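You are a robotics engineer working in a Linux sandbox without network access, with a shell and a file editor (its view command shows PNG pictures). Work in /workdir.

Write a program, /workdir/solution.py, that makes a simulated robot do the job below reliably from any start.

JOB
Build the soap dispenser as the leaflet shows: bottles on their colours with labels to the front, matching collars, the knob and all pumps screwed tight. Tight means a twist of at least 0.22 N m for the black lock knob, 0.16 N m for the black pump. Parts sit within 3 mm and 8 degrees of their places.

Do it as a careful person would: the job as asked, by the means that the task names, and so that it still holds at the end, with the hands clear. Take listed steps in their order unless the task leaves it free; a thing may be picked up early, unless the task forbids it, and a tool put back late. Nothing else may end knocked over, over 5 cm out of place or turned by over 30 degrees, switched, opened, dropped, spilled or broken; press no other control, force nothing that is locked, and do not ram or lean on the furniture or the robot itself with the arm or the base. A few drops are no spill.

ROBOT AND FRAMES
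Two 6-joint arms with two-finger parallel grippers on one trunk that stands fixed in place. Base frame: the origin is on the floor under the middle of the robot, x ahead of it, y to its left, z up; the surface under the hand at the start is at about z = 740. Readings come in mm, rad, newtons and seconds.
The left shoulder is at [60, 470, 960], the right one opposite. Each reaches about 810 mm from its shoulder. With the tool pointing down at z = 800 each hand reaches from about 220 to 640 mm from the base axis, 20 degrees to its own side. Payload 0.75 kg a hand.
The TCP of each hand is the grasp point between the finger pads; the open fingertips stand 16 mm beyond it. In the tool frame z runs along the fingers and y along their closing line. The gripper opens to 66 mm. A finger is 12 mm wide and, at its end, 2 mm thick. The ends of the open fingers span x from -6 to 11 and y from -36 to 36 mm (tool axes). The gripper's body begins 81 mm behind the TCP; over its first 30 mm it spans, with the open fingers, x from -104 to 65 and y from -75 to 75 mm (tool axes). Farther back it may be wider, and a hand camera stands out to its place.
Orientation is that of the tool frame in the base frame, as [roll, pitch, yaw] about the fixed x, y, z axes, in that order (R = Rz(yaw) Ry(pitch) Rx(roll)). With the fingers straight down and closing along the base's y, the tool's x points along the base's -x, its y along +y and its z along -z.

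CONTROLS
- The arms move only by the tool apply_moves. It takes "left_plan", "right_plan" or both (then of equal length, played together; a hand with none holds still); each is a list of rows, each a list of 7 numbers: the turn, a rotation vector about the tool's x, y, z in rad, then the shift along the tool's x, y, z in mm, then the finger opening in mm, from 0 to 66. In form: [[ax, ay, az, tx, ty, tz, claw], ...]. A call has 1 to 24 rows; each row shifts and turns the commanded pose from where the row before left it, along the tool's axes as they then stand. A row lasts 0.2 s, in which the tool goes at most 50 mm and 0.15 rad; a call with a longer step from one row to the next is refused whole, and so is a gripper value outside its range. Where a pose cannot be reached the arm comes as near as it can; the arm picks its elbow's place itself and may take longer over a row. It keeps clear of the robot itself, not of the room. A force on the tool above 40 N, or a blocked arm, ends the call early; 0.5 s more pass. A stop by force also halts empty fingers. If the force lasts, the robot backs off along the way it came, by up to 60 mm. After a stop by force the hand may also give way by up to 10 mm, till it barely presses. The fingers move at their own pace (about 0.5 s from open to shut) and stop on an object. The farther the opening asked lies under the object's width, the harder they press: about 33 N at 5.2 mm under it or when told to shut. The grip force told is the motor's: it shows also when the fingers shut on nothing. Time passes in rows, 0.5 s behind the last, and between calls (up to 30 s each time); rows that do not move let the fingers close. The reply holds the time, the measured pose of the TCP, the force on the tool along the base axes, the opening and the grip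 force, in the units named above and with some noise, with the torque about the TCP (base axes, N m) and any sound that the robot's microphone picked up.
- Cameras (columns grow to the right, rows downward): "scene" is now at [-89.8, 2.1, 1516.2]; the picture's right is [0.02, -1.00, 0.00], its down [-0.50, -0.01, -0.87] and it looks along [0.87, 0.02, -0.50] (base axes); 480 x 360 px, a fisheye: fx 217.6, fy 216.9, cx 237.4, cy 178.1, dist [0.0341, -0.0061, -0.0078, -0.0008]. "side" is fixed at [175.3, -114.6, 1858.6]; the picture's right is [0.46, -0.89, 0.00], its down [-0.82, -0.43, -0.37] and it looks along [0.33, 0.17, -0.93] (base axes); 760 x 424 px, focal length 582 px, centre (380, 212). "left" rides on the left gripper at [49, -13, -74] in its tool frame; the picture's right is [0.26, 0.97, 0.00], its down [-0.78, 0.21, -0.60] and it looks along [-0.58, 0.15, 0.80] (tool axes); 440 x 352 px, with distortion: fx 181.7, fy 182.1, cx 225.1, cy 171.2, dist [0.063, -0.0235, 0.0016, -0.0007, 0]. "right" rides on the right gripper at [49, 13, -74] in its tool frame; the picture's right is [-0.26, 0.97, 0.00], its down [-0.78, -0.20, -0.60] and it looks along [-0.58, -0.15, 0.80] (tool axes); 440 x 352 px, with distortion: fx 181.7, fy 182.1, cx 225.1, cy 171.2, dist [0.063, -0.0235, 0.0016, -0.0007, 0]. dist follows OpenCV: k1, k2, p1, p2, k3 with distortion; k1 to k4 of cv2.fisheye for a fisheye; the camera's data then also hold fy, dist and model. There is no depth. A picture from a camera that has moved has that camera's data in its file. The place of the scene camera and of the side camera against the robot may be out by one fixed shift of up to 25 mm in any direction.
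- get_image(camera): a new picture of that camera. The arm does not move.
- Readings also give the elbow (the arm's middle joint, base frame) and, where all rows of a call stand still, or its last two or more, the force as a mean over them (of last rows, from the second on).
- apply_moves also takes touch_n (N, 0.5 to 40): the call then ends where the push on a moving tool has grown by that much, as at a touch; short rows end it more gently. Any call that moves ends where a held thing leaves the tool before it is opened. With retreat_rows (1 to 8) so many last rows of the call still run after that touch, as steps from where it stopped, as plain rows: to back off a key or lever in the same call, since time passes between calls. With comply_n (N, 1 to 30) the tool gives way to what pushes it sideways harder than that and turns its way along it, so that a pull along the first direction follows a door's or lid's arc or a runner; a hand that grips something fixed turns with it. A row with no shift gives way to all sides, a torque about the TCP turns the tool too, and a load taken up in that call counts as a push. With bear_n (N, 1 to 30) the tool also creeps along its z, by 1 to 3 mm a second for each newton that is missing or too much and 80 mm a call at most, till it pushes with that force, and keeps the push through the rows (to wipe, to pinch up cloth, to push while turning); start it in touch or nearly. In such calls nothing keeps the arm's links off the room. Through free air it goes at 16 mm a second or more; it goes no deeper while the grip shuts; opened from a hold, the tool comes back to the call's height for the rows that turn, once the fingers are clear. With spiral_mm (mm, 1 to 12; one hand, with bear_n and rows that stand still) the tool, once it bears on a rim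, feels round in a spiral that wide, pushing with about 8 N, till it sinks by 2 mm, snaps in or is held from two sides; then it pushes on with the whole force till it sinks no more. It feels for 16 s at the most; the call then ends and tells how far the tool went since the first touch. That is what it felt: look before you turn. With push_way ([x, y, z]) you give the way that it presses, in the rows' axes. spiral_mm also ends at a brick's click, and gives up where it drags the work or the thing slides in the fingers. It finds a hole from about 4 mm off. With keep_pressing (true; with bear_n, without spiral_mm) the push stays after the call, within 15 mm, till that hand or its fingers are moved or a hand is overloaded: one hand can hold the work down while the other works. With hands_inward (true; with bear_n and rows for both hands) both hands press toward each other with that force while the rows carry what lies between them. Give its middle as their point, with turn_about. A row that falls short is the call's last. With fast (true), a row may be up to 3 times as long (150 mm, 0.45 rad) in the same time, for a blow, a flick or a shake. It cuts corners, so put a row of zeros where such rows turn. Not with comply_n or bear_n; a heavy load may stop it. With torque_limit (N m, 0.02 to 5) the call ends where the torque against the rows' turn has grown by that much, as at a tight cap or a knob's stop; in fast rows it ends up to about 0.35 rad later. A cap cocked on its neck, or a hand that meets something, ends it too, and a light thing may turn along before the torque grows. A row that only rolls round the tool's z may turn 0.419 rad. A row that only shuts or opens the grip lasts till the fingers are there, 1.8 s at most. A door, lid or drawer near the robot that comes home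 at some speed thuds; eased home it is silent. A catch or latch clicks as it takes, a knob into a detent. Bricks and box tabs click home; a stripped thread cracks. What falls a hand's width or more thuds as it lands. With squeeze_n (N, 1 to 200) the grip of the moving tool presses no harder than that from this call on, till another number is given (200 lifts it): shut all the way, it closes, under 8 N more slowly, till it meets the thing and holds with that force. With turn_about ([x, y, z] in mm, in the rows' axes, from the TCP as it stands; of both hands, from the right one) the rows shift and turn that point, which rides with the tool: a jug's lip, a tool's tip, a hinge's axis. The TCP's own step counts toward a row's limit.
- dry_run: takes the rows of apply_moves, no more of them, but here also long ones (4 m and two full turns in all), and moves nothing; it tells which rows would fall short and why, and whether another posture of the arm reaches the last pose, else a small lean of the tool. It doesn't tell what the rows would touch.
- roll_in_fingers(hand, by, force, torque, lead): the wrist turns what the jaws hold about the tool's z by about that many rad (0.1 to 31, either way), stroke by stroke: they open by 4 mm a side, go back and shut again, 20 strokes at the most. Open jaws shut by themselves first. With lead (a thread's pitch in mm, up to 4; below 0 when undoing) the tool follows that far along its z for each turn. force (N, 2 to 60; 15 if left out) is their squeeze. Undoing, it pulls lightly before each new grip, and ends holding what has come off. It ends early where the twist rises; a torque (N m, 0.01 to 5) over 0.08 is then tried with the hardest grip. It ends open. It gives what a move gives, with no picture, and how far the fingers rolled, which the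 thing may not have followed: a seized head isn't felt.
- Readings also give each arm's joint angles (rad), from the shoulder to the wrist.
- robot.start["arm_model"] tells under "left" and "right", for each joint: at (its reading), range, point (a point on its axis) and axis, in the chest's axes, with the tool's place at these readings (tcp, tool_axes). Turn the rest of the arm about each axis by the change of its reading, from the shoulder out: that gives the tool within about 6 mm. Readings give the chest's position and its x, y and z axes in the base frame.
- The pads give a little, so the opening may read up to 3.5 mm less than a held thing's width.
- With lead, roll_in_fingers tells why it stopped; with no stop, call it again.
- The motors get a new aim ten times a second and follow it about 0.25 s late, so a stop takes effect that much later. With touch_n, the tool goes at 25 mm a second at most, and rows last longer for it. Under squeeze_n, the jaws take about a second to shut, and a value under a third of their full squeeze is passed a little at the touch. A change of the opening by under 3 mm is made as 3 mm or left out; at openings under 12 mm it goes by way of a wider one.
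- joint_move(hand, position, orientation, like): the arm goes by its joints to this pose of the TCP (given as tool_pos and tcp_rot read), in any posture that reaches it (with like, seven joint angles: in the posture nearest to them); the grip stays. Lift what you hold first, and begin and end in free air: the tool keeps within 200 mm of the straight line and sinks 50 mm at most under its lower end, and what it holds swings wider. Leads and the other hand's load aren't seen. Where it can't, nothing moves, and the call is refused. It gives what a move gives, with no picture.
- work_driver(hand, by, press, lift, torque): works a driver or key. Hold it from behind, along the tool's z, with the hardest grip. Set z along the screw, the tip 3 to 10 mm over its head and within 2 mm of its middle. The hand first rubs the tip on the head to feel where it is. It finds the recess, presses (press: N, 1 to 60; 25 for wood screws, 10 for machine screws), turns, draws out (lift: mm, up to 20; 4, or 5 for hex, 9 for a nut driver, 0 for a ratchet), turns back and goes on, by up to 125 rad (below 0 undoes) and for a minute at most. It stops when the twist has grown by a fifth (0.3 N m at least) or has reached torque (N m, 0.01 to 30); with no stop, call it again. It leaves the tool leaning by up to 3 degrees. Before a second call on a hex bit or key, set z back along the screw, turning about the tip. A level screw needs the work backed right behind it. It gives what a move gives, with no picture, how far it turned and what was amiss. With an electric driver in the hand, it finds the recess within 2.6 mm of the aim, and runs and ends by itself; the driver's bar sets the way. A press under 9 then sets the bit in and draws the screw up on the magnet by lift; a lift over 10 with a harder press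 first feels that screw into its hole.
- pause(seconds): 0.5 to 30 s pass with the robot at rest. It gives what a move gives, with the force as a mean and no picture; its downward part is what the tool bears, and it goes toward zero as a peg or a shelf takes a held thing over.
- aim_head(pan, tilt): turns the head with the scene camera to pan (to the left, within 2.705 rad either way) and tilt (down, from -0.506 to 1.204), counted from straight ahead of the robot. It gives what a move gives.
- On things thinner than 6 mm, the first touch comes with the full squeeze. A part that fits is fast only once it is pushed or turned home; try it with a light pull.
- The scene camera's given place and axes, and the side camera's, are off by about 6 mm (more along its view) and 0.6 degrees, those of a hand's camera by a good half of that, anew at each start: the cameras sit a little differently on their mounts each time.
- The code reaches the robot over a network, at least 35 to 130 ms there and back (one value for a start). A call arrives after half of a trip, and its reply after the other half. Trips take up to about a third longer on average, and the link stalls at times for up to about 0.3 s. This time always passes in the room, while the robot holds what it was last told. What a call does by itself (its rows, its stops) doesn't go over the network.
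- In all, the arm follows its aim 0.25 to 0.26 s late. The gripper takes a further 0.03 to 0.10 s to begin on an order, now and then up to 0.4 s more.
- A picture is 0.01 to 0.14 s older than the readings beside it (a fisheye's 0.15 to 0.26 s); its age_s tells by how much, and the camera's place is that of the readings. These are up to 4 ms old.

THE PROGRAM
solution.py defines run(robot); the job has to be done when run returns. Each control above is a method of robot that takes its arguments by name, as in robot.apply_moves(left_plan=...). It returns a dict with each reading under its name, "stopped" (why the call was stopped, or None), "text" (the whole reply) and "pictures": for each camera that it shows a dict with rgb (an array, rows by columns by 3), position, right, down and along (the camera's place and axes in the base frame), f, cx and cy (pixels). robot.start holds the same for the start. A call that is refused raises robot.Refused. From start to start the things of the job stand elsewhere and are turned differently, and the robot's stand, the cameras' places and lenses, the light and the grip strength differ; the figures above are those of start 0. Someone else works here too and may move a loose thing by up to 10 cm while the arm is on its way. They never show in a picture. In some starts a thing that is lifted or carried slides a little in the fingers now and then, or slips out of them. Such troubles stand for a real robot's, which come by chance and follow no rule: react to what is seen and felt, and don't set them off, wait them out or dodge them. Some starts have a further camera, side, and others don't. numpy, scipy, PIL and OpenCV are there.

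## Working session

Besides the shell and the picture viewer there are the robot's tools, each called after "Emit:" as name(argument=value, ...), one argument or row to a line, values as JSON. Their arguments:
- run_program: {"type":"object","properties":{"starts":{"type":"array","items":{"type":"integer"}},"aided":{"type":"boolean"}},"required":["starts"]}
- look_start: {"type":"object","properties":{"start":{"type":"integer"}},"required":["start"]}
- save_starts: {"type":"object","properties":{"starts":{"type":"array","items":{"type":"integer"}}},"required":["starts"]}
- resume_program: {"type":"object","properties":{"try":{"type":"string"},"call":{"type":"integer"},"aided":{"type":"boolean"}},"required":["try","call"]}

Start 0 reads:
t: 0.0
left_tool_pos: [345.4, 235.3, 1083.0]
left_tcp_rot: [3.131, -0.012, 3.14]
left_wrist_force: [1.4, 0.0, 1.2]
left_moment: [0.02, -0.03, -0.02]
left_grip_width: 66.0
left_finger_force: 0.1
left_joint angles: [0.688, 0.049, 0.0, 1.436, 0.0, 1.674, 0.686]
left_elbow: [117.1, 422.9, 1257.3]
right_tool_pos: [278.5, -74.7, 1058.1]
right_tcp_rot: [-3.131, -0.007, -3.136]
right_wrist_force: [0.0, -0.4, 0.4]
right_moment: [0.0, 0.0, 0.01]
right_grip_width: 66.0
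right_finger_force: 0.0
right_joint angles: [1.065, 0.342, 0.0, 1.112, 0.002, 1.702, 1.059]
right_elbow: [136.0, -333.1, 1223.1]
chest position: [0.1, 0.1, 959.9]
chest axes: [[1.0, 0.0, 0.0], [0.0, 1.0, 0.0], [0.0, 0.0, 1.0]]
head pan, tilt: [0.019, 0.524]
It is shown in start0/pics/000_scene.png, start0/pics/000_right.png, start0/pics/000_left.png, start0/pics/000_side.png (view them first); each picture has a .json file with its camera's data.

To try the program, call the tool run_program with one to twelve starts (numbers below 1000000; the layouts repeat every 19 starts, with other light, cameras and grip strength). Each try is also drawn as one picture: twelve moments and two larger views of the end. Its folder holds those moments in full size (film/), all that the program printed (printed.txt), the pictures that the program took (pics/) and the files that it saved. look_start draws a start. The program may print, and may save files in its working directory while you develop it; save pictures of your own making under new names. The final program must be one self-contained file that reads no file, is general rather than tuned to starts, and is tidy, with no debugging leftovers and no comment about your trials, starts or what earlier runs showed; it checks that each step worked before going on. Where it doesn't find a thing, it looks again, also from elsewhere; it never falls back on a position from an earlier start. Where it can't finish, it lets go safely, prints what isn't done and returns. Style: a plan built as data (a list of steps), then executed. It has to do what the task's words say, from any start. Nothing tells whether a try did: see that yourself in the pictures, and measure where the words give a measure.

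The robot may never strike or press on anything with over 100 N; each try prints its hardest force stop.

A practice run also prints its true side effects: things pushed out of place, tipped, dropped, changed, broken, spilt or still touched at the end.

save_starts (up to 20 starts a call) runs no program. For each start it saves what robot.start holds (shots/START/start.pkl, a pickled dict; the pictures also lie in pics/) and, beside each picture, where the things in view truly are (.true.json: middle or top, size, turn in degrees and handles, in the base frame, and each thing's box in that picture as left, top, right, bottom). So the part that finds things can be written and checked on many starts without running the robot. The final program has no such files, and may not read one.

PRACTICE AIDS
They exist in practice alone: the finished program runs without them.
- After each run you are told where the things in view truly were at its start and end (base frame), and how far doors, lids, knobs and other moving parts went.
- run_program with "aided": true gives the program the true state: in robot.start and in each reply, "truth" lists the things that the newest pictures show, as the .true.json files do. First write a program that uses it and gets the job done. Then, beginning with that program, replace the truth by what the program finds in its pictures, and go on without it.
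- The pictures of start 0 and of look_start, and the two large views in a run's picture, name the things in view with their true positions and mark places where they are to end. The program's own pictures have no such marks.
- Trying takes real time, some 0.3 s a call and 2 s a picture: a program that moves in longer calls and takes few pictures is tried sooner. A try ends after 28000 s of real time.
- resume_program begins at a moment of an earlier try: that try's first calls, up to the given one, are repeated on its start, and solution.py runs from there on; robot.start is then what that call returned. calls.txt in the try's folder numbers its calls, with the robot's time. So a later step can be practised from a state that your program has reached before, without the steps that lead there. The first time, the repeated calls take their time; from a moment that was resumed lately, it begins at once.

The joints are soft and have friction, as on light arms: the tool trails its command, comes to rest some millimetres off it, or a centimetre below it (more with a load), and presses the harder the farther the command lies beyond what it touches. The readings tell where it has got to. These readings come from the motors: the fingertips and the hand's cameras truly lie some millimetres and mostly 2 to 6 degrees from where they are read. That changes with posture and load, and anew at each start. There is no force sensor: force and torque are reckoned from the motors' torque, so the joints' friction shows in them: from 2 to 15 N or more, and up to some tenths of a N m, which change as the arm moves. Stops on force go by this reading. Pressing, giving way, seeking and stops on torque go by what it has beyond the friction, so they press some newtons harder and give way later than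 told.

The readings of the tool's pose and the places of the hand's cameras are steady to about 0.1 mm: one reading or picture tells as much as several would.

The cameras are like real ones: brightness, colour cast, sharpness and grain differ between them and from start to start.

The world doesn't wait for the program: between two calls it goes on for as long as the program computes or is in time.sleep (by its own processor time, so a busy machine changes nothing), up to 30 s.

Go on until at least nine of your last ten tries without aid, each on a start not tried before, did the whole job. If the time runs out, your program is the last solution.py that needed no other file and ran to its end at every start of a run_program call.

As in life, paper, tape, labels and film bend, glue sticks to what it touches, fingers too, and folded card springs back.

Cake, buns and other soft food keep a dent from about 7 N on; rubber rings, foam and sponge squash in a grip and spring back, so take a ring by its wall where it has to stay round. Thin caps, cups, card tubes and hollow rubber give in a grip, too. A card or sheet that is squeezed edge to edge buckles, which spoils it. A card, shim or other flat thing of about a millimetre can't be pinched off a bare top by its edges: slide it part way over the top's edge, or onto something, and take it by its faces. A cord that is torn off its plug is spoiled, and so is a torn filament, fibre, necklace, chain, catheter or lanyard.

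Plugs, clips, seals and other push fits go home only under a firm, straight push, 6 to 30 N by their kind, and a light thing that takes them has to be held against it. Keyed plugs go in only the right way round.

```bash
cd /workdir; ls -laR . | head -50; nproc; free -g; python3 -c "import cv2, numpy, scipy; print(cv2.__version__, numpy.__version__, scipy.__version__)"
```

```text
.:
total 16
drwxr-xr-x  4 agent agent 4096 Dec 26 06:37 .
drwxr-xr-x 22 root  root  4096 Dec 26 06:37 ..
drwxr-xr-x  2 agent agent 4096 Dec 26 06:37 pics
drwxr-xr-x  3 agent agent 4096 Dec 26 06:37 start0

./pics:
total 8
drwxr-xr-x 2 agent agent 4096 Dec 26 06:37 .
drwxr-xr-x 4 agent agent 4096 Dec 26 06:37 ..

./start0:
total 12
drwxr-xr-x 3 agent agent 4096 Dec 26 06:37 .
drwxr-xr-x 4 agent agent 4096 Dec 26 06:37 ..
drwxr-xr-x 2 agent agent 4096 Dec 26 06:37 pics

./start0/pics:
total 1120
drwxr-xr-x 2 agent agent   4096 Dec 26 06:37 .
drwxr-xr-x 3 agent agent   4096 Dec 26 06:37 ..
-rw-r--r-- 1 agent agent    272 Jan  1  1970 000_left.json
-rw-r--r-- 1 agent agent 228505 Jan  1  1970 000_left.png
-rw-r--r-- 1 agent agent    276 Jan  1  1970 000_right.json
-rw-r--r-- 1 agent agent 213991 Jan  1  1970 000_right.png
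-rw-r--r-- 1 agent agent    268 Jan  1  1970 000_scene.json
-rw-r--r-- 1 agent agent 208389 Jan  1  1970 000_scene.png
-rw-r--r-- 1 agent agent    196 Jan  1  1970 000_side.json
-rw-r--r-- 1 agent agent 466348 Jan  1  1970 000_side.png
2
               total        used        free      shared  buff/cache   available
Mem:               3           0           3           0           0           3
Swap:              0           0           0
4.12.0 2.3.5 1.16.1
```

View /workdir/start0/pics/000_scene.png

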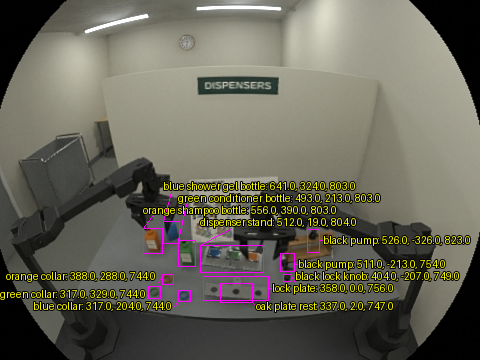

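View /workdir/start0/pics/000_side.png

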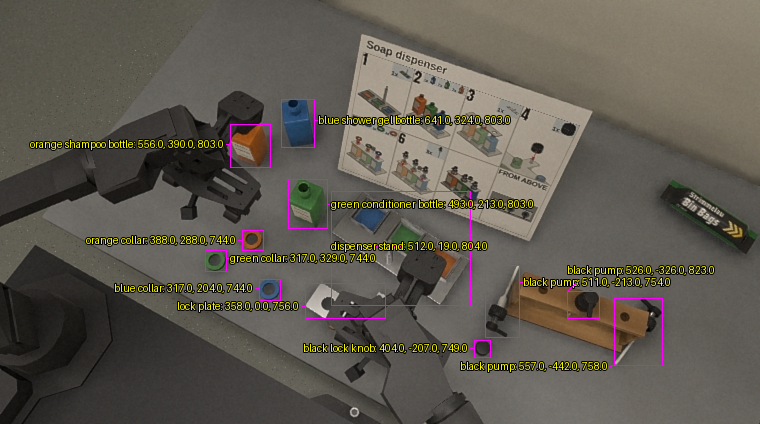

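View /workdir/start0/pics/000_left.png

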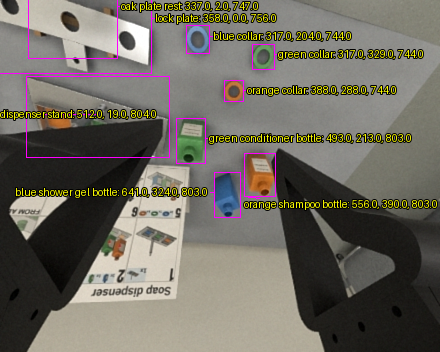

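View /workdir/start0/pics/000_right.png

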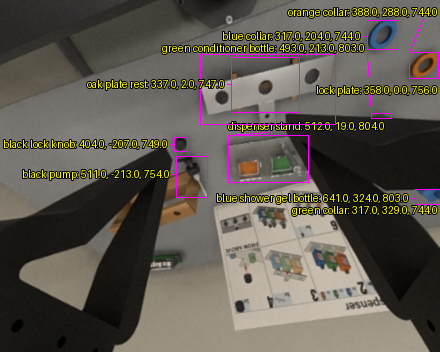

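Emit:
save_starts(
  starts=[0,1,2,3,4,5,6,7,8,9,10,11,12,13,14,15,16,17,18],
)

```text
shots/0: start.pkl, pics/000_scene.true.json, pics/000_right.true.json, pics/000_left.true.json, pics/000_side.true.json
shots/1: start.pkl, pics/000_scene.true.json, pics/000_right.true.json, pics/000_left.true.json, pics/000_side.true.json
shots/2: start.pkl, pics/000_scene.true.json, pics/000_right.true.json, pics/000_left.true.json, pics/000_side.true.json
shots/3: start.pkl, pics/000_scene.true.json, pics/000_right.true.json, pics/000_left.true.json, pics/000_side.true.json
shots/4: start.pkl, pics/000_scene.true.json, pics/000_right.true.json, pics/000_left.true.json, pics/000_side.true.json
shots/5: start.pkl, pics/000_scene.true.json, pics/000_right.true.json, pics/000_left.true.json, pics/000_side.true.json
shots/6: start.pkl, pics/000_scene.true.json, pics/000_right.true.json, pics/000_left.true.json, pics/000_side.true.json
shots/7: start.pkl, pics/000_scene.true.json, pics/000_right.true.json, pics/000_left.true.json, pics/000_side.true.json
shots/8: start.pkl, pics/000_scene.true.json, pics/000_right.true.json, pics/000_left.true.json, pics/000_side.true.json
shots/9: start.pkl, pics/000_scene.true.json, pics/000_right.true.json, pics/000_left.true.json, pics/000_side.true.json
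shots/10: start.pkl, pics/000_scene.true.json, pics/000_right.true.json, pics/000_left.true.json, pics/000_side.true.json
shots/11: start.pkl, pics/000_scene.true.json, pics/000_right.true.json, pics/000_left.true.json, pics/000_side.true.json
shots/12: start.pkl, pics/000_scene.true.json, pics/000_right.true.json, pics/000_left.true.json, pics/000_side.true.json
shots/13: start.pkl, pics/000_scene.true.json, pics/000_right.true.json, pics/000_left.true.json, pics/000_side.true.json
shots/14: start.pkl, pics/000_scene.true.json, pics/000_right.true.json, pics/000_left.true.json, pics/000_side.true.json
shots/15: start.pkl, pics/000_scene.true.json, pics/000_right.true.json, pics/000_left.true.json, pics/000_side.true.json
shots/16: start.pkl, pics/000_scene.true.json, pics/000_right.true.json, pics/000_left.true.json, pics/000_side.true.json
shots/17: start.pkl, pics/000_scene.true.json, pics/000_right.true.json, pics/000_left.true.json, pics/000_side.true.json
shots/18: start.pkl, pics/000_scene.true.json, pics/000_right.true.json, pics/000_left.true.json, pics/000_side.true.json
```

```bash
cd /workdir; cat start0/pics/*.json; ls -R shots | head -40
```

```text
{"position": [296.9, 221.6, 1157.1], "right": [-0.2548, 0.9669, 0.014], "down": [0.7836, 0.198, 0.5888], "along": [0.5666, 0.1611, -0.8081], "f": 181.7, "cx": 225.1, "cy": 171.2, "fy": 182.1, "dist": [0.063, -0.0235, 0.0016, -0.0007, 0], "model": "radial", "age_s": 0.046}{"position": [230.4, -60.6, 1132.4], "right": [0.2501, 0.9681, -0.0125], "down": [0.7821, -0.1943, 0.5921], "along": [0.5708, -0.1579, -0.8058], "f": 181.7, "cx": 225.1, "cy": 171.2, "fy": 182.1, "dist": [0.063, -0.0235, 0.0016, -0.0007, 0], "model": "radial", "age_s": 0.051}{"position": [-89.8, 2.1, 1516.2], "right": [0.0183, -0.9998, 0.0], "down":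 [-0.4999, -0.0092, -0.866], "along": [0.8659, 0.0159, -0.5], "f": 217.6, "cx": 237.4, "cy": 178.1, "fy": 216.9, "dist": [0.0341, -0.0061, -0.0078, -0.0008], "model": "fisheye", "age_s": 0.216}{"position": [175.3, -114.6, 1858.6], "right": [0.4625, -0.8866, 0.0], "down": [-0.8223, -0.429, -0.3739], "along": [0.3315, 0.1729, -0.9275], "f": 582.5, "cx": 380.0, "cy": 212.0, "age_s": 0.039}shots:
0
1
10
11
12
13
14
15
16
17
18
2
3
4
5
6
7
8
9

shots/0:
pics
start.pkl

shots/0/pics:
000_left.json
000_left.png
000_left.true.json
000_right.json
000_right.png
000_right.true.json
000_scene.json
000_scene.png
000_scene.true.json
000_side.json
000_side.png
000_side.true.json

shots/1:
```

```bash
cd /workdir; cat shots/0/pics/000_side.true.json; echo; python3 -c "
import pickle
s=pickle.load(open('shots/0/start.pkl','rb'))
for k,v in s.items():
    if k=='pictures':
        for c,p in v.items(): print(c,{a:(b if a!='rgb' else b.shape) for a,b in p.items()})
    else: print(k,':',v)
"
```

```text
{"time_s": 0.0, "things": [{"name": "dispenser stand", "centre": [512.0, 19.0, 804.0], "size": [260.0, 110.0, 128.0], "yaw": 83.0, "tilt": 0, "foot_top_z": [740.0, 868.0], "box": [331, 191, 470, 305]}, {"name": "orange shampoo bottle", "centre": [556.0, 390.0, 803.0], "size": [52.0, 52.0, 127.0], "yaw": -86.0, "tilt": 0, "foot_top_z": [740.0, 867.0], "box": [230, 124, 270, 167]}, {"name": "green conditioner bottle", "centre": [493.0, 213.0, 803.0], "size": [52.0, 52.0, 127.0], "yaw": -87.0, "tilt": 0, "foot_top_z": [740.0, 867.0], "box": [288, 179, 327, 228]}, {"name": "blue shower gel bottle", "centre": [641.0, 324.0, 803.0], "size": [52.0, 52.0, 127.0], "yaw": 127.0, "tilt": 0, "foot_top_z": [740.0, 867.0], "box": [281, 99, 314, 147]}, {"name": "lock plate", "centre": [358.0, 0.0, 756.0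], "size": [240.0, 97.0, 4.0], "yaw": -94.0, "tilt": 0, "foot_top_z": [754.0, 758.0], "box": [305, 283, 385, 318]}, {"name": "orange collar", "centre": [388.0, 288.0, 744.0], "size": [40.0, 40.0, 9.0], "yaw": -49.0, "tilt": 0, "foot_top_z": [740.0, 749.0], "box": [242, 230, 263, 250]}, {"name": "green collar", "centre": [317.0, 329.0, 744.0], "size": [40.0, 40.0, 9.0], "yaw": -71.0, "tilt": 0, "foot_top_z": [740.0, 749.0], "box": [205, 250, 226, 271]}, {"name": "blue collar", "centre": [317.0, 204.0, 744.0], "size": [40.0, 40.0, 9.0], "yaw": 24.0, "tilt": 0, "foot_top_z": [740.0, 749.0], "box": [259, 279, 280, 300]}, {"name": "black lock knob", "centre": [404.0, -207.0, 749.0], "size": [28.0, 28.0, 18.0], "yaw": -93.0, "tilt": 0, "foot_top_z": [740.0, 758.0], "box": [474, 340, 490, 357]}, {"name": "black pump", "centre": [511.0, -213.0, 754.0], "size": [33.0, 50.0, 138.0], "yaw": -90.0, "tilt": 90, "foot_top_z": [731.0, 776.0], "box": [485, 265, 519, 337]}, {"name": "black pump", "centre": [526.0, -326.0, 823.0], "size": [33.0, 50.0, 138.0], "yaw": -76.0, "tilt": 0, "foot_top_z": [754.0, 892.0], "box": [567, 291, 599, 318]}, {"name": "black pump", "centre": [557.0, -442.0, 758.0], "size": [33.0, 50.0, 138.0], "yaw": -105.0, "tilt": 90, "foot_top_z": [736.0, 781.0], "box": [614, 298, 662, 365]}, {"name": "oak plate rest", "centre": [337.0, 2.0, 747.0], "size": [120.0, 70.0, 14.0], "yaw": -94.0, "tilt": 0, "foot_top_z": [740.0, 754.0]}]}
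stopped : None
text : t: 0.0
left_tool_pos: [345.4, 235.3, 1083.0]
left_tcp_rot: [3.131, -0.012, 3.14]
left_wrist_force: [1.4, 0.0, 1.2]
left_moment: [0.02, -0.03, -0.02]
left_grip_width: 66.0
left_finger_force: 0.1
left_joint angles: [0.688, 0.049, 0.0, 1.436, 0.0, 1.674, 0.686]
left_elbow: [117.1, 422.9, 1257.3]
right_tool_pos: [278.5, -74.7, 1058.1]
right_tcp_rot: [-3.131, -0.007, -3.136]
right_wrist_force: [0.0, -0.4, 0.4]
right_moment: [0.0, 0.0, 0.01]
right_grip_width: 66.0
right_finger_force: 0.0
right_joint angles: [1.065, 0.342, 0.0, 1.112, 0.002, 1.702, 1.059]
right_elbow: [136.0, -333.1, 1223.1]
chest position: [0.1, 0.1, 959.9]
chest axes: [[1.0, 0.0, 0.0], [0.0, 1.0, 0.0], [0.0, 0.0, 1.0]]
head pan, tilt: [0.019, 0.524]
t : 0.0
left_tool_pos : [345.4, 235.3, 1083.0]
left_tcp_rot : [3.131, -0.012, 3.14]
left_wrist_force : [1.4, 0.0, 1.2]
left_moment : [0.02, -0.03, -0.02]
left_grip_width : 66.0
left_finger_force : 0.1
left_joint angles : [0.688, 0.049, 0.0, 1.436, 0.0, 1.674, 0.686]
left_elbow : [117.1, 422.9, 1257.3]
right_tool_pos : [278.5, -74.7, 1058.1]
right_tcp_rot : [-3.131, -0.007, -3.136]
right_wrist_force : [0.0, -0.4, 0.4]
right_moment : [0.0, 0.0, 0.01]
right_grip_width : 66.0
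right_finger_force : 0.0
right_joint angles : [1.065, 0.342, 0.0, 1.112, 0.002, 1.702, 1.059]
right_elbow : [136.0, -333.1, 1223.1]
chest position : [0.1, 0.1, 959.9]
chest axes : [[1.0, 0.0, 0.0], [0.0, 1.0, 0.0], [0.0, 0.0, 1.0]]
head pan, tilt : [0.019, 0.524]
scene {'position': array([ -89.8,    2.1, 1516.2]), 'right': array([ 0.0183, -0.9998,  0.    ]), 'down': array([-0.4999, -0.0092, -0.866 ]), 'along': array([ 0.8659,  0.0159, -0.5   ]), 'f': 217.6, 'cx': 237.4, 'cy': 178.1, 'fy': 216.9, 'dist': array([ 0.0341, -0.0061, -0.0078, -0.0008]), 'model': 'fisheye', 'age_s': 0.216, 'rgb': (360, 480, 3)}
right {'position': array([ 230.4,  -60.6, 1132.4]), 'right': array([ 0.2501,  0.9681, -0.0125]), 'down': array([ 0.7821, -0.1943,  0.5921]), 'along': array([ 0.5708, -0.1579, -0.8058]), 'f': 181.7, 'cx': 225.1, 'cy': 171.2, 'fy': 182.1, 'dist': array([ 0.063 , -0.0235,  0.0016, -0.0007,  0.    ]), 'model': 'radial', 'age_s': 0.051, 'rgb': (352, 440, 3)}
left {'position': array([ 296.9,  221.6, 1157.1]), 'right': array([-0.2548,  0.9669,  0.014 ]), 'down': array([0.7836, 0.198 , 0.5888]), 'along': array([ 0.5666,  0.1611, -0.8081]), 'f': 181.7, 'cx': 225.1, 'cy': 171.2, 'fy': 182.1, 'dist': array([ 0.063 , -0.0235,  0.0016, -0.0007,  0.    ]), 'model': 'radial', 'age_s': 0.046, 'rgb': (352, 440, 3)}
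side {'position': array([ 175.3, -114.6, 1858.6]), 'right': array([ 0.4625, -0.8866,  0.    ]), 'down': array([-0.8223, -0.429 , -0.3739]), 'along': array([ 0.3315,  0.1729, -0.9275]), 'f': 582.5, 'cx': 380.0, 'cy': 212.0, 'age_s': 0.039, 'rgb': (424, 760, 3)}
arm_model : {'left': {'at': [0.68836, 0.04887, 0.0, 1.43553, -0.00017, 1.6736, 0.68591], 'range': [[-3.05433, 3.05433], [-1.81514, 1.22173], [0.0, 0.0], [0.03491, 3.10669], [-3.05433, 3.05433], [-1.8326, 2.19911], [-3.05433, 3.05433]], 'point': [[60.0, 470.0, -48.0], [60.0, 470.0, 0.0], [60.0, 470.0, 0.0], [117.2, 422.9, 296.7], [271.1, 296.4, 314.0], [348.1, 233.1, 322.6], [346.8, 234.2, 217.9]], 'axis': [[0.0, 0.0, -1.0], [0.6352, 0.7723, 0.0], [0.0, 0.0, 0.0], [0.6352, 0.7723, 0.0], [-0.7695, 0.6328, -0.0863], [0.6352, 0.7723, 0.0002], [0.0126, -0.0106, 0.9999]], 'slides': [False, False, False, False, False, False, False], 'tcp': [345.6, 235.2, 122.9], 'tool_axes': [[-0.9999, 0.0015, 0.0118], [0.0016, 0.9999, 0.0105], [-0.0118, 0.0106, -0.9999]]}, 'right': {'at': [1.06535, 0.34156, 0.0, 1.11195, 0.00209, 1.7017, 1.05907], 'range': [[-3.05433, 3.05433], [-1.81514, 1.22173], [0.0, 0.0], [0.03491, 3.10669], [-3.05433, 3.05433], [-1.8326, 2.19911], [-3.05433, 3.05433]], 'point': [[60.0, -470.0, -48.1], [60.0, -470.0, 0.0], [60.0, -470.0, 0.0], [135.8, -333.0, 262.7], [232.0, -159.2, 286.1], [280.1, -72.3, 297.8], [279.2, -73.5, 193.0]], 'axis': [[0.0, 0.0, 1.0], [-0.8749, 0.4843, 0.0], [0.0, 0.0, 0.0], [-0.8749, 0.4843, 0.0], [0.4809, 0.8689, 0.1169], [-0.875, 0.4841, 0.002], [-0.0085, -0.0111, -0.9999]], 'slides': [False, False, False, False, False, False, False], 'tcp': [278.5, -74.5, 98.1], 'tool_axes': [[-1.0, -0.0056, 0.0077], [-0.0057, 0.9999, -0.0111], [-0.0077, -0.0111, -0.9999]]}}
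```

```bash
cd /workdir; python3 -c "
import cv2
im=cv2.imread('shots/0/pics/000_side.png')
c=im[20:260,320:610]
cv2.imwrite('/tmp/a.png',cv2.resize(c,None,fx=4,fy=4,interpolation=cv2.INTER_CUBIC))
cv2.imwrite('/tmp/b.png',cv2.resize(im,None,fx=2,fy=2,interpolation=cv2.INTER_CUBIC))
"
```

```text
(no output)
```

View /tmp/a.png

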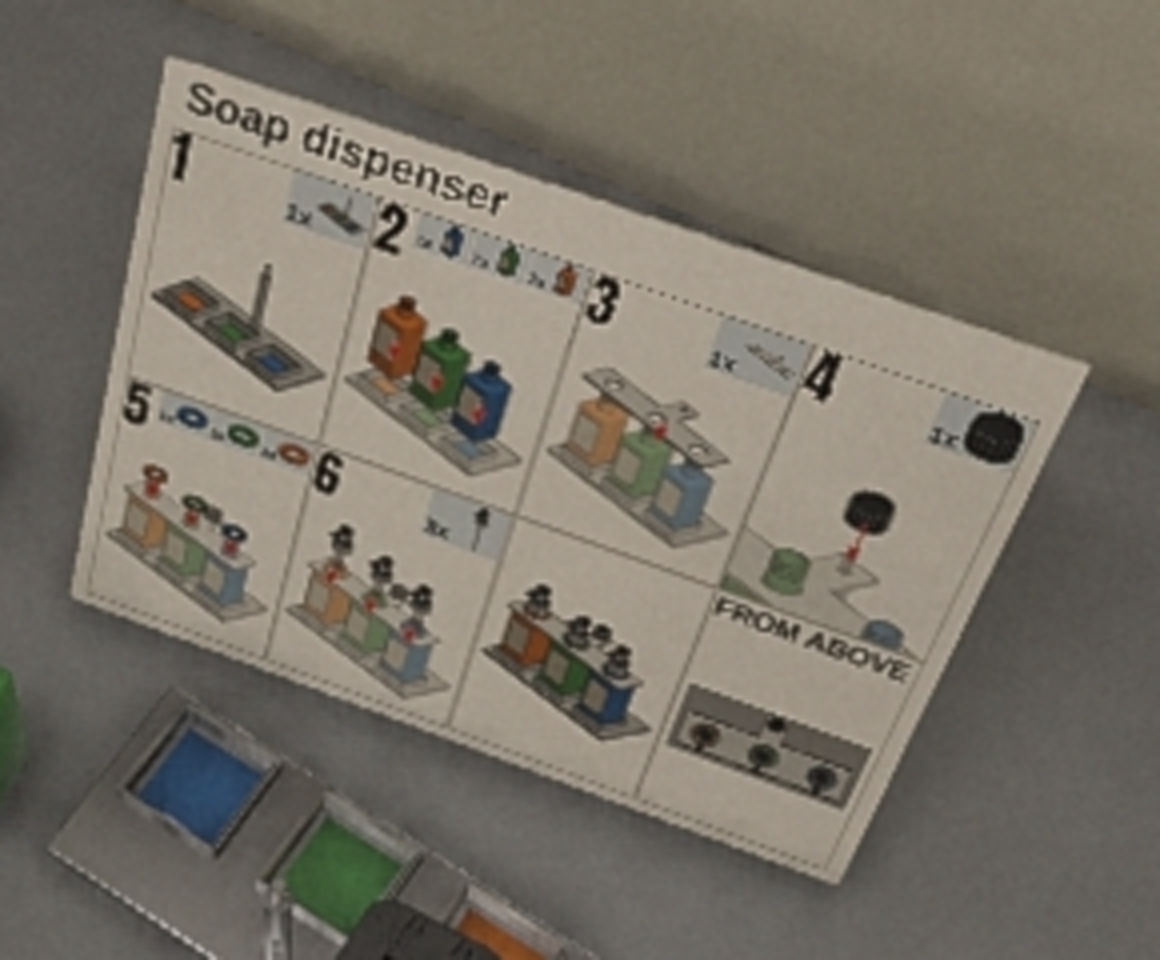

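View /tmp/b.png

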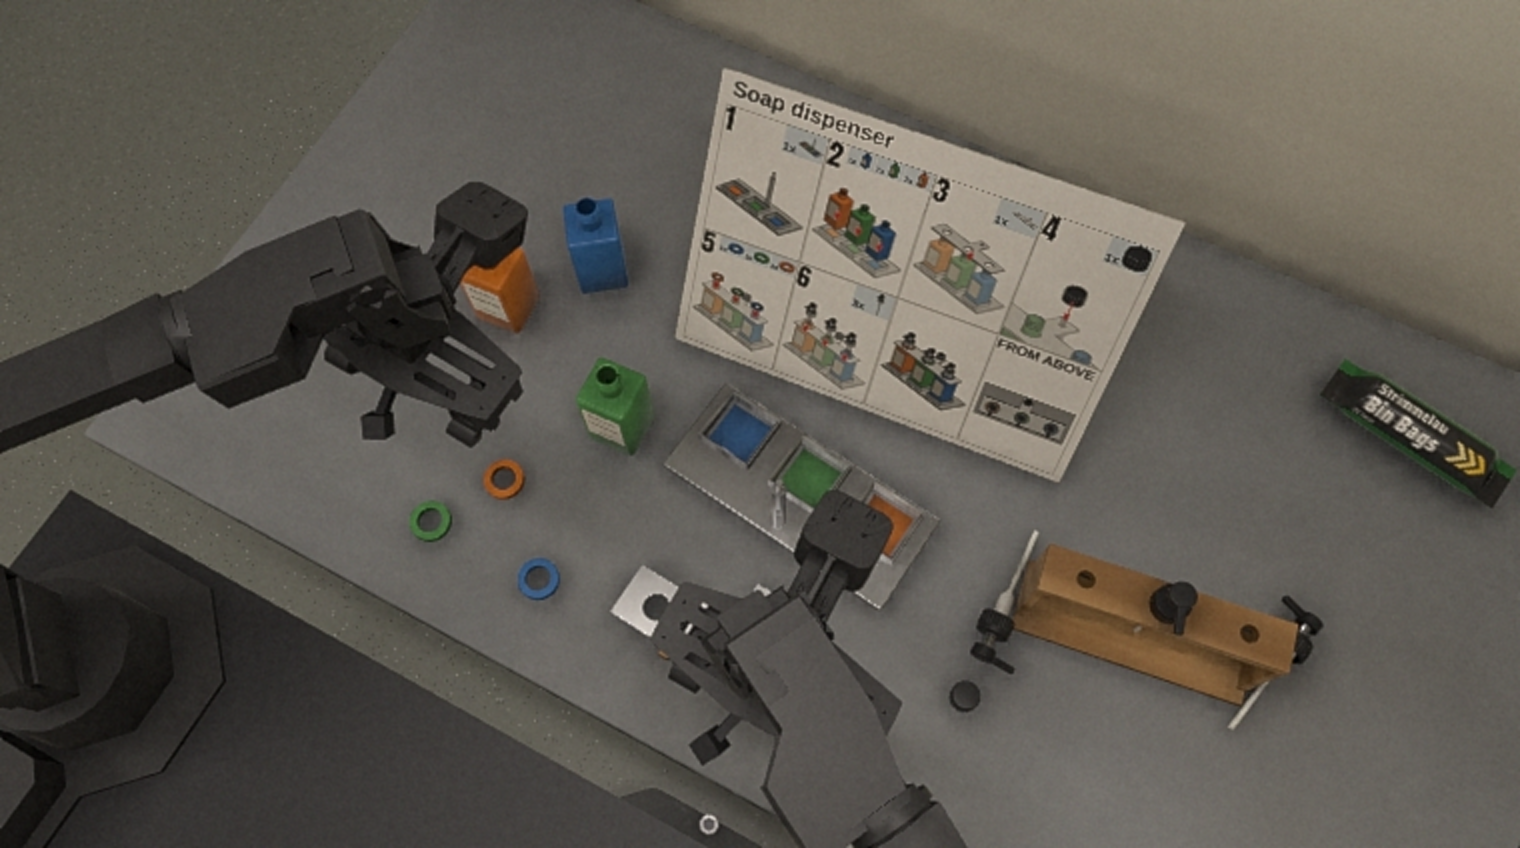

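```bash
cd /workdir; cat > /tmp/list.py <<'E'
import json,glob,os
for s in range(19):
    th={}
    for f in sorted(glob.glob(f'shots/{s}/pics/*.true.json')):
        for t in json.load(open(f))['things']:
            th[(t['name'],tuple(t['centre']))]=t
    print('== start',s, [os.path.basename(f) for f in glob.glob(f'shots/{s}/pics/*.png')])
    for k in sorted(th):
        t=th[k]; print('   %-26s'%t['name'],t['centre'],t['size'],t['yaw'],t['tilt'],t['foot_top_z'],{a:b for a,b in t.items() if a not in('name','centre','size','yaw','tilt','foot_top_z','box')} or '')
E
python3 /tmp/list.py > /tmp/list.txt; head -120 /tmp/list.txt
```

```text
== start 0 ['000_scene.png', '000_left.png', '000_right.png', '000_side.png']
   black lock knob            [404.0, -207.0, 749.0] [28.0, 28.0, 18.0] -93.0 0 [740.0, 758.0] 
   black pump                 [511.0, -213.0, 754.0] [33.0, 50.0, 138.0] -90.0 90 [731.0, 776.0] 
   black pump                 [526.0, -326.0, 823.0] [33.0, 50.0, 138.0] -76.0 0 [754.0, 892.0] 
   black pump                 [557.0, -442.0, 758.0] [33.0, 50.0, 138.0] -105.0 90 [736.0, 781.0] 
   blue collar                [317.0, 204.0, 744.0] [40.0, 40.0, 9.0] 24.0 0 [740.0, 749.0] 
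   blue shower gel bottle     [641.0, 324.0, 803.0] [52.0, 52.0, 127.0] 127.0 0 [740.0, 867.0] 
   dispenser stand            [512.0, 19.0, 804.0] [260.0, 110.0, 128.0] 83.0 0 [740.0, 868.0] 
   green collar               [317.0, 329.0, 744.0] [40.0, 40.0, 9.0] -71.0 0 [740.0, 749.0] 
   green conditioner bottle   [493.0, 213.0, 803.0] [52.0, 52.0, 127.0] -87.0 0 [740.0, 867.0] 
   lock plate                 [358.0, 0.0, 756.0] [240.0, 97.0, 4.0] -94.0 0 [754.0, 758.0] 
   oak plate rest             [337.0, 2.0, 747.0] [120.0, 70.0, 14.0] -94.0 0 [740.0, 754.0] 
   orange collar              [388.0, 288.0, 744.0] [40.0, 40.0, 9.0] -49.0 0 [740.0, 749.0] 
   orange shampoo bottle      [556.0, 390.0, 803.0] [52.0, 52.0, 127.0] -86.0 0 [740.0, 867.0] 
== start 1 ['000_scene.png', '000_left.png', '000_right.png', '000_side.png']
   black lock knob            [341.0, -369.0, 749.0] [28.0, 28.0, 18.0] 110.0 0 [740.0, 758.0] 
   black pump                 [534.0, -632.0, 754.0] [33.0, 50.0, 138.0] -116.0 90 [731.0, 776.0] 
   black pump                 [568.0, -484.0, 823.0] [33.0, 50.0, 138.0] -94.0 0 [754.0, 892.0] 
   black pump                 [581.0, -411.0, 823.0] [33.0, 50.0, 138.0] -110.0 0 [754.0, 892.0] 
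   blue collar                [267.0, 45.0, 744.0] [40.0, 40.0, 9.0] 134.0 0 [740.0, 749.0] 
   blue shower gel bottle     [452.0, 187.0, 803.0] [52.0, 52.0, 127.0] -90.0 0 [740.0, 867.0] 
   dispenser stand            [455.0, -144.0, 804.0] [260.0, 110.0, 128.0] 82.0 0 [740.0, 868.0] 
   green collar               [327.0, 193.0, 744.0] [40.0, 40.0, 9.0] -77.0 0 [740.0, 749.0] 
   green conditioner bottle   [474.0, 45.0, 803.0] [52.0, 52.0, 127.0] -118.0 0 [740.0, 867.0] 
   lock plate                 [276.0, -158.0, 756.0] [240.0, 97.0, 4.0] -93.0 0 [754.0, 758.0] 
   oak plate rest             [254.0, -157.0, 747.0] [120.0, 70.0, 14.0] -93.0 0 [740.0, 754.0] 
   orange collar              [262.0, 116.0, 744.0] [40.0, 40.0, 9.0] -96.0 0 [740.0, 749.0] 
   orange shampoo bottle      [494.0, 279.0, 803.0] [52.0, 52.0, 127.0] -72.0 0 [740.0, 867.0] 
== start 2 ['000_scene.png', '000_left.png', '000_right.png', '000_side.png']
   black lock knob            [326.0, -472.0, 749.0] [28.0, 28.0, 18.0] -111.0 0 [740.0, 758.0] 
   black pump                 [401.0, -565.0, 823.0] [33.0, 50.0, 138.0] -90.0 0 [754.0, 892.0] 
   black pump                 [418.0, -494.0, 823.0] [33.0, 50.0, 138.0] -98.0 0 [754.0, 892.0] 
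   black pump                 [435.0, -421.0, 823.0] [33.0, 50.0, 138.0] -114.0 0 [754.0, 892.0] 
   blue collar                [287.0, 16.0, 744.0] [40.0, 40.0, 9.0] -56.0 0 [740.0, 749.0] 
   blue shower gel bottle     [460.0, 55.0, 803.0] [52.0, 52.0, 127.0] -63.0 0 [740.0, 867.0] 
   dispenser stand            [407.0, -165.0, 804.0] [260.0, 110.0, 128.0] -96.0 0 [740.0, 868.0] 
   green collar               [235.0, 174.0, 744.0] [40.0, 40.0, 9.0] -109.0 0 [740.0, 749.0] 
   green conditioner bottle   [376.0, 20.0, 803.0] [52.0, 52.0, 127.0] -70.0 0 [740.0, 867.0] 
   leaflet                    [654.0, -109.0, 873.0] [420.0, 193.0, 265.0] -84.0 0 [740.0, 1005.0] 
   lock plate                 [242.0, -213.0, 756.0] [240.0, 97.0, 4.0] -86.0 0 [754.0, 758.0] 
   oak plate rest             [220.0, -215.0, 747.0] [120.0, 70.0, 14.0] -86.0 0 [740.0, 754.0] 
   oak pump rack              [426.0, -495.0, 794.0] [220.0, 70.0, 108.0] -104.0 0 [740.0, 848.0] 
   orange collar              [215.0, 14.0, 744.0] [40.0, 40.0, 9.0] -139.0 0 [740.0, 749.0] 
   orange shampoo bottle      [370.0, 242.0, 803.0] [52.0, 52.0, 127.0] -69.0 0 [740.0, 867.0] 
== start 3 ['000_scene.png', '000_left.png', '000_right.png', '000_side.png']
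   black lock knob            [368.0, -330.0, 749.0] [28.0, 28.0, 18.0] -161.0 0 [740.0, 758.0] 
   black pump                 [483.0, -552.0, 754.0] [33.0, 50.0, 138.0] 6.0 90 [731.0, 776.0] 
   black pump                 [509.0, -436.0, 823.0] [33.0, 50.0, 138.0] -94.0 0 [754.0, 892.0] 
   black pump                 [522.0, -363.0, 823.0] [33.0, 50.0, 138.0] -110.0 0 [754.0, 892.0] 
   blue collar                [411.0, 138.0, 744.0] [40.0, 40.0, 9.0] -83.0 0 [740.0, 749.0] 
   blue shower gel bottle     [449.0, 224.0, 803.0] [52.0, 52.0, 127.0] -79.0 0 [740.0, 867.0] 
   dispenser stand            [475.0, -101.0, 804.0] [260.0, 110.0, 128.0] -106.0 0 [740.0, 868.0] 
   green collar               [334.0, 288.0, 744.0] [40.0, 40.0, 9.0] -136.0 0 [740.0, 749.0] 
   green conditioner bottle   [528.0, 91.0, 803.0] [52.0, 52.0, 127.0] -128.0 0 [740.0, 867.0] 
   leaflet                    [713.0, 4.0, 873.0] [420.0, 193.0, 265.0] -91.0 0 [740.0, 1005.0] 
   lock plate                 [288.0, -45.0, 756.0] [240.0, 97.0, 4.0] -71.0 0 [754.0, 758.0] 
   oak plate rest             [267.0, -52.0, 747.0] [120.0, 70.0, 14.0] -71.0 0 [740.0, 754.0] 
   oak pump rack              [518.0, -437.0, 794.0] [220.0, 70.0, 108.0] -100.0 0 [740.0, 848.0] 
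   orange collar              [321.0, 194.0, 744.0] [40.0, 40.0, 9.0] -116.0 0 [740.0, 749.0] 
   orange shampoo bottle      [454.0, 327.0, 803.0] [52.0, 52.0, 127.0] -95.0 0 [740.0, 867.0] 
== start 4 ['000_scene.png', '000_left.png', '000_right.png', '000_side.png']
   black lock knob            [300.0, -201.0, 749.0] [28.0, 28.0, 18.0] -97.0 0 [740.0, 758.0] 
   black pump                 [411.0, -421.0, 823.0] [33.0, 50.0, 138.0] -76.0 0 [754.0, 892.0] 
   black pump                 [411.0, -348.0, 823.0] [33.0, 50.0, 138.0] -84.0 0 [754.0, 892.0] 
   black pump                 [411.0, -274.0, 823.0] [33.0, 50.0, 138.0] -100.0 0 [754.0, 892.0] 
   blue collar                [274.0, 221.0, 744.0] [40.0, 40.0, 9.0] -116.0 0 [740.0, 749.0] 
   blue shower gel bottle     [528.0, 333.0, 803.0] [52.0, 52.0, 127.0] 129.0 0 [740.0, 867.0] 
   dispenser stand            [407.0, -18.0, 804.0] [260.0, 110.0, 128.0] -85.0 0 [740.0, 868.0] 
   green collar               [377.0, 307.0, 744.0] [40.0, 40.0, 9.0] -64.0 0 [740.0, 749.0] 
   green conditioner bottle   [448.0, 218.0, 803.0] [52.0, 52.0, 127.0] -73.0 0 [740.0, 867.0] 
   leaflet                    [619.0, -77.0, 873.0] [420.0, 193.0, 265.0] -87.0 0 [740.0, 1005.0] 
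   lock plate                 [212.0, -8.0, 756.0] [240.0, 97.0, 4.0] -87.0 0 [754.0, 758.0] 
   oak plate rest             [190.0, -9.0, 747.0] [120.0, 70.0, 14.0] -87.0 0 [740.0, 754.0] 
   oak pump rack              [420.0, -347.0, 794.0] [220.0, 70.0, 108.0] -90.0 0 [740.0, 848.0] 
   orange collar              [233.0, 296.0, 744.0] [40.0, 40.0, 9.0] -79.0 0 [740.0, 749.0] 
   orange shampoo bottle      [326.0, 457.0, 803.0] [52.0, 52.0, 127.0] -117.0 0 [740.0, 867.0] 
== start 5 ['000_scene.png', '000_left.png', '000_right.png', '000_side.png']
   black lock knob            [297.0, -276.0, 749.0] [28.0, 28.0, 18.0] 171.0 0 [740.0, 758.0] 
   black pump                 [523.0, -535.0, 754.0] [33.0, 50.0, 138.0] 40.0 90 [731.0, 776.0] 
   black pump                 [540.0, -390.0, 823.0] [33.0, 50.0, 138.0] -93.0 0 [754.0, 892.0] 
   black pump                 [553.0, -316.0, 823.0] [33.0, 50.0, 138.0] -109.0 0 [754.0, 892.0] 
   blue collar                [340.0, 137.0, 744.0] [40.0, 40.0, 9.0] -96.0 0 [740.0, 749.0] 
   blue shower gel bottle     [541.0, 297.0, 803.0] [52.0, 52.0, 127.0] -161.0 0 [740.0, 867.0] 
   dispenser stand            [443.0, -40.0, 804.0] [260.0, 110.0, 128.0] -99.0 0 [740.0, 868.0] 
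   green collar               [340.0, 311.0, 744.0] [40.0, 40.0, 9.0] -59.0 0 [740.0, 749.0] 
   green conditioner bottle   [496.0, 149.0, 803.0] [52.0, 52.0, 127.0] -96.0 0 [740.0, 867.0] 
   leaflet                    [692.0, -12.0, 873.0] [420.0, 193.0, 265.0] -97.0 0 [740.0, 1005.0] 
   lock plate                 [279.0, -54.0, 756.0] [240.0, 97.0, 4.0] -80.0 0 [754.0, 758.0] 
   oak plate rest             [258.0, -58.0, 747.0] [120.0, 70.0, 14.0] -80.0 0 [740.0, 754.0] 
   oak pump rack              [549.0, -390.0, 794.0] [220.0, 70.0, 108.0] -99.0 0 [740.0, 848.0] 
   orange collar              [280.0, 238.0, 744.0] [40.0, 40.0, 9.0] -89.0 0 [740.0, 749.0] 
   orange shampoo bottle      [435.0, 316.0, 803.0] [52.0, 52.0, 127.0] -90.0 0 [740.0, 867.0] 
== start 6 ['000_scene.png', '000_left.png', '000_right.png', '000_side.png']
   black lock knob            [282.0, -268.0, 749.0] [28.0, 28.0, 18.0] 3.0 0 [740.0, 758.0] 
   black pump                 [467.0, -513.0, 754.0] [33.0, 50.0, 138.0] 8.0 90 [731.0, 776.0] 
   black pump                 [490.0, -374.0, 823.0] [33.0, 50.0, 138.0] -91.0 0 [754.0, 892.0] 
   black pump                 [500.0, -300.0, 823.0] [33.0, 50.0, 138.0] -107.0 0 [754.0, 892.0] 
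   blue collar                [351.0, 109.0, 744.0] [40.0, 40.0, 9.0] -113.0 0 [740.0, 749.0] 
   blue shower gel bottle     [485.0, 287.0, 803.0] [52.0, 52.0, 127.0] 63.0 0 [740.0, 867.0] 
   dispenser stand            [481.0, -41.0, 804.0] [260.0, 110.0, 128.0] -98.0 0 [740.0, 868.0] 
   green collar               [385.0, 387.0, 744.0] [40.0, 40.0, 9.0] -90.0 0 [740.0, 749.0] 
   green conditioner bottle   [503.0, 159.0, 803.0] [52.0, 52.0, 127.0] -91.0 0 [740.0, 867.0] 
   leaflet                    [715.0, -144.0, 873.0] [420.0, 193.0, 265.0] -86.0 0 [740.0, 1005.0] 
   lock plate                 [282.0, -103.0, 756.0] [240.0, 97.0, 4.0] -105.0 0 [754.0, 758.0] 
   oak plate rest             [261.0, -97.0, 747.0] [120.0, 70.0, 14.0] -105.0 0 [740.0, 754.0] 
   oak pump rack              [499.0, -374.0, 794.0] [220.0, 70.0, 108.0] -97.0 0 [740.0, 848.0] 
   orange collar              [311.0, 271.0, 744.0] [40.0, 40.0, 9.0] -78.0 0 [740.0, 749.0] 
   orange shampoo bottle      [592.0, 250.0, 803.0] [52.0, 52.0, 127.0] 91.0 0 [740.0, 867.0] 
== start 7 ['000_scene.png', '000_left.png', '000_right.png', '000_side.png']
   black lock knob            [318.0, -236.0, 749.0] [28.0, 28.0, 18.0] 170.0 0 [740.0, 758.0] 
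   black pump                 [417.0, -436.0, 823.0] [33.0, 50.0, 138.0] -104.0 0 [754.0, 892.0] 
   black pump                 [452.0, -371.0, 823.0] [33.0, 50.0, 138.0] -112.0 0 [754.0, 892.0] 
   black pump                 [487.0, -306.0, 823.0] [33.0, 50.0, 138.0] -128.0 0 [754.0, 892.0] 
   blue collar                [348.0, 220.0, 744.0] [40.0, 40.0, 9.0] -93.0 0 [740.0, 749.0] 
   blue shower gel bottle     [636.0, 163.0, 803.0] [52.0, 52.0, 127.0] -47.0 0 [740.0, 867.0] 
   dispenser stand            [481.0, -57.0, 804.0] [260.0, 110.0, 128.0] -95.0 0 [740.0, 868.0] 
   green collar               [289.0, 332.0, 744.0] [40.0, 40.0, 9.0] -82.0 0 [740.0, 749.0] 
   green conditioner bottle   [441.0, 162.0, 803.0] [52.0, 52.0, 127.0] 106.0 0 [740.0, 867.0] 
   lock plate                 [325.0, -2.0, 756.0] [240.0, 97.0, 4.0] -100.0 0 [754.0, 758.0] 
   oak plate rest             [304.0, 1.0, 747.0] [120.0, 70.0, 14.0] -100.0 0 [740.0, 754.0] 
```

```bash
cd /workdir; python3 -c "
import cv2,numpy as np
for k,rng in enumerate([range(1,7),range(7,13),range(13,19)]):
    ims=[cv2.imread(f'shots/{s}/pics/000_side.png') for s in rng]
    ims=[cv2.putText(cv2.resize(i,(760,424)) if i is not None else np.zeros((424,760,3),np.uint8),str(s),(10,30),0,1,(0,255,255),2) for i,s in zip(ims,rng)]
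    cv2.imwrite(f'/tmp/m{k}.png',np.vstack([np.hstack(ims[i:i+2]) for i in (0,2,4)]))
"
```

```text
(no output)
```

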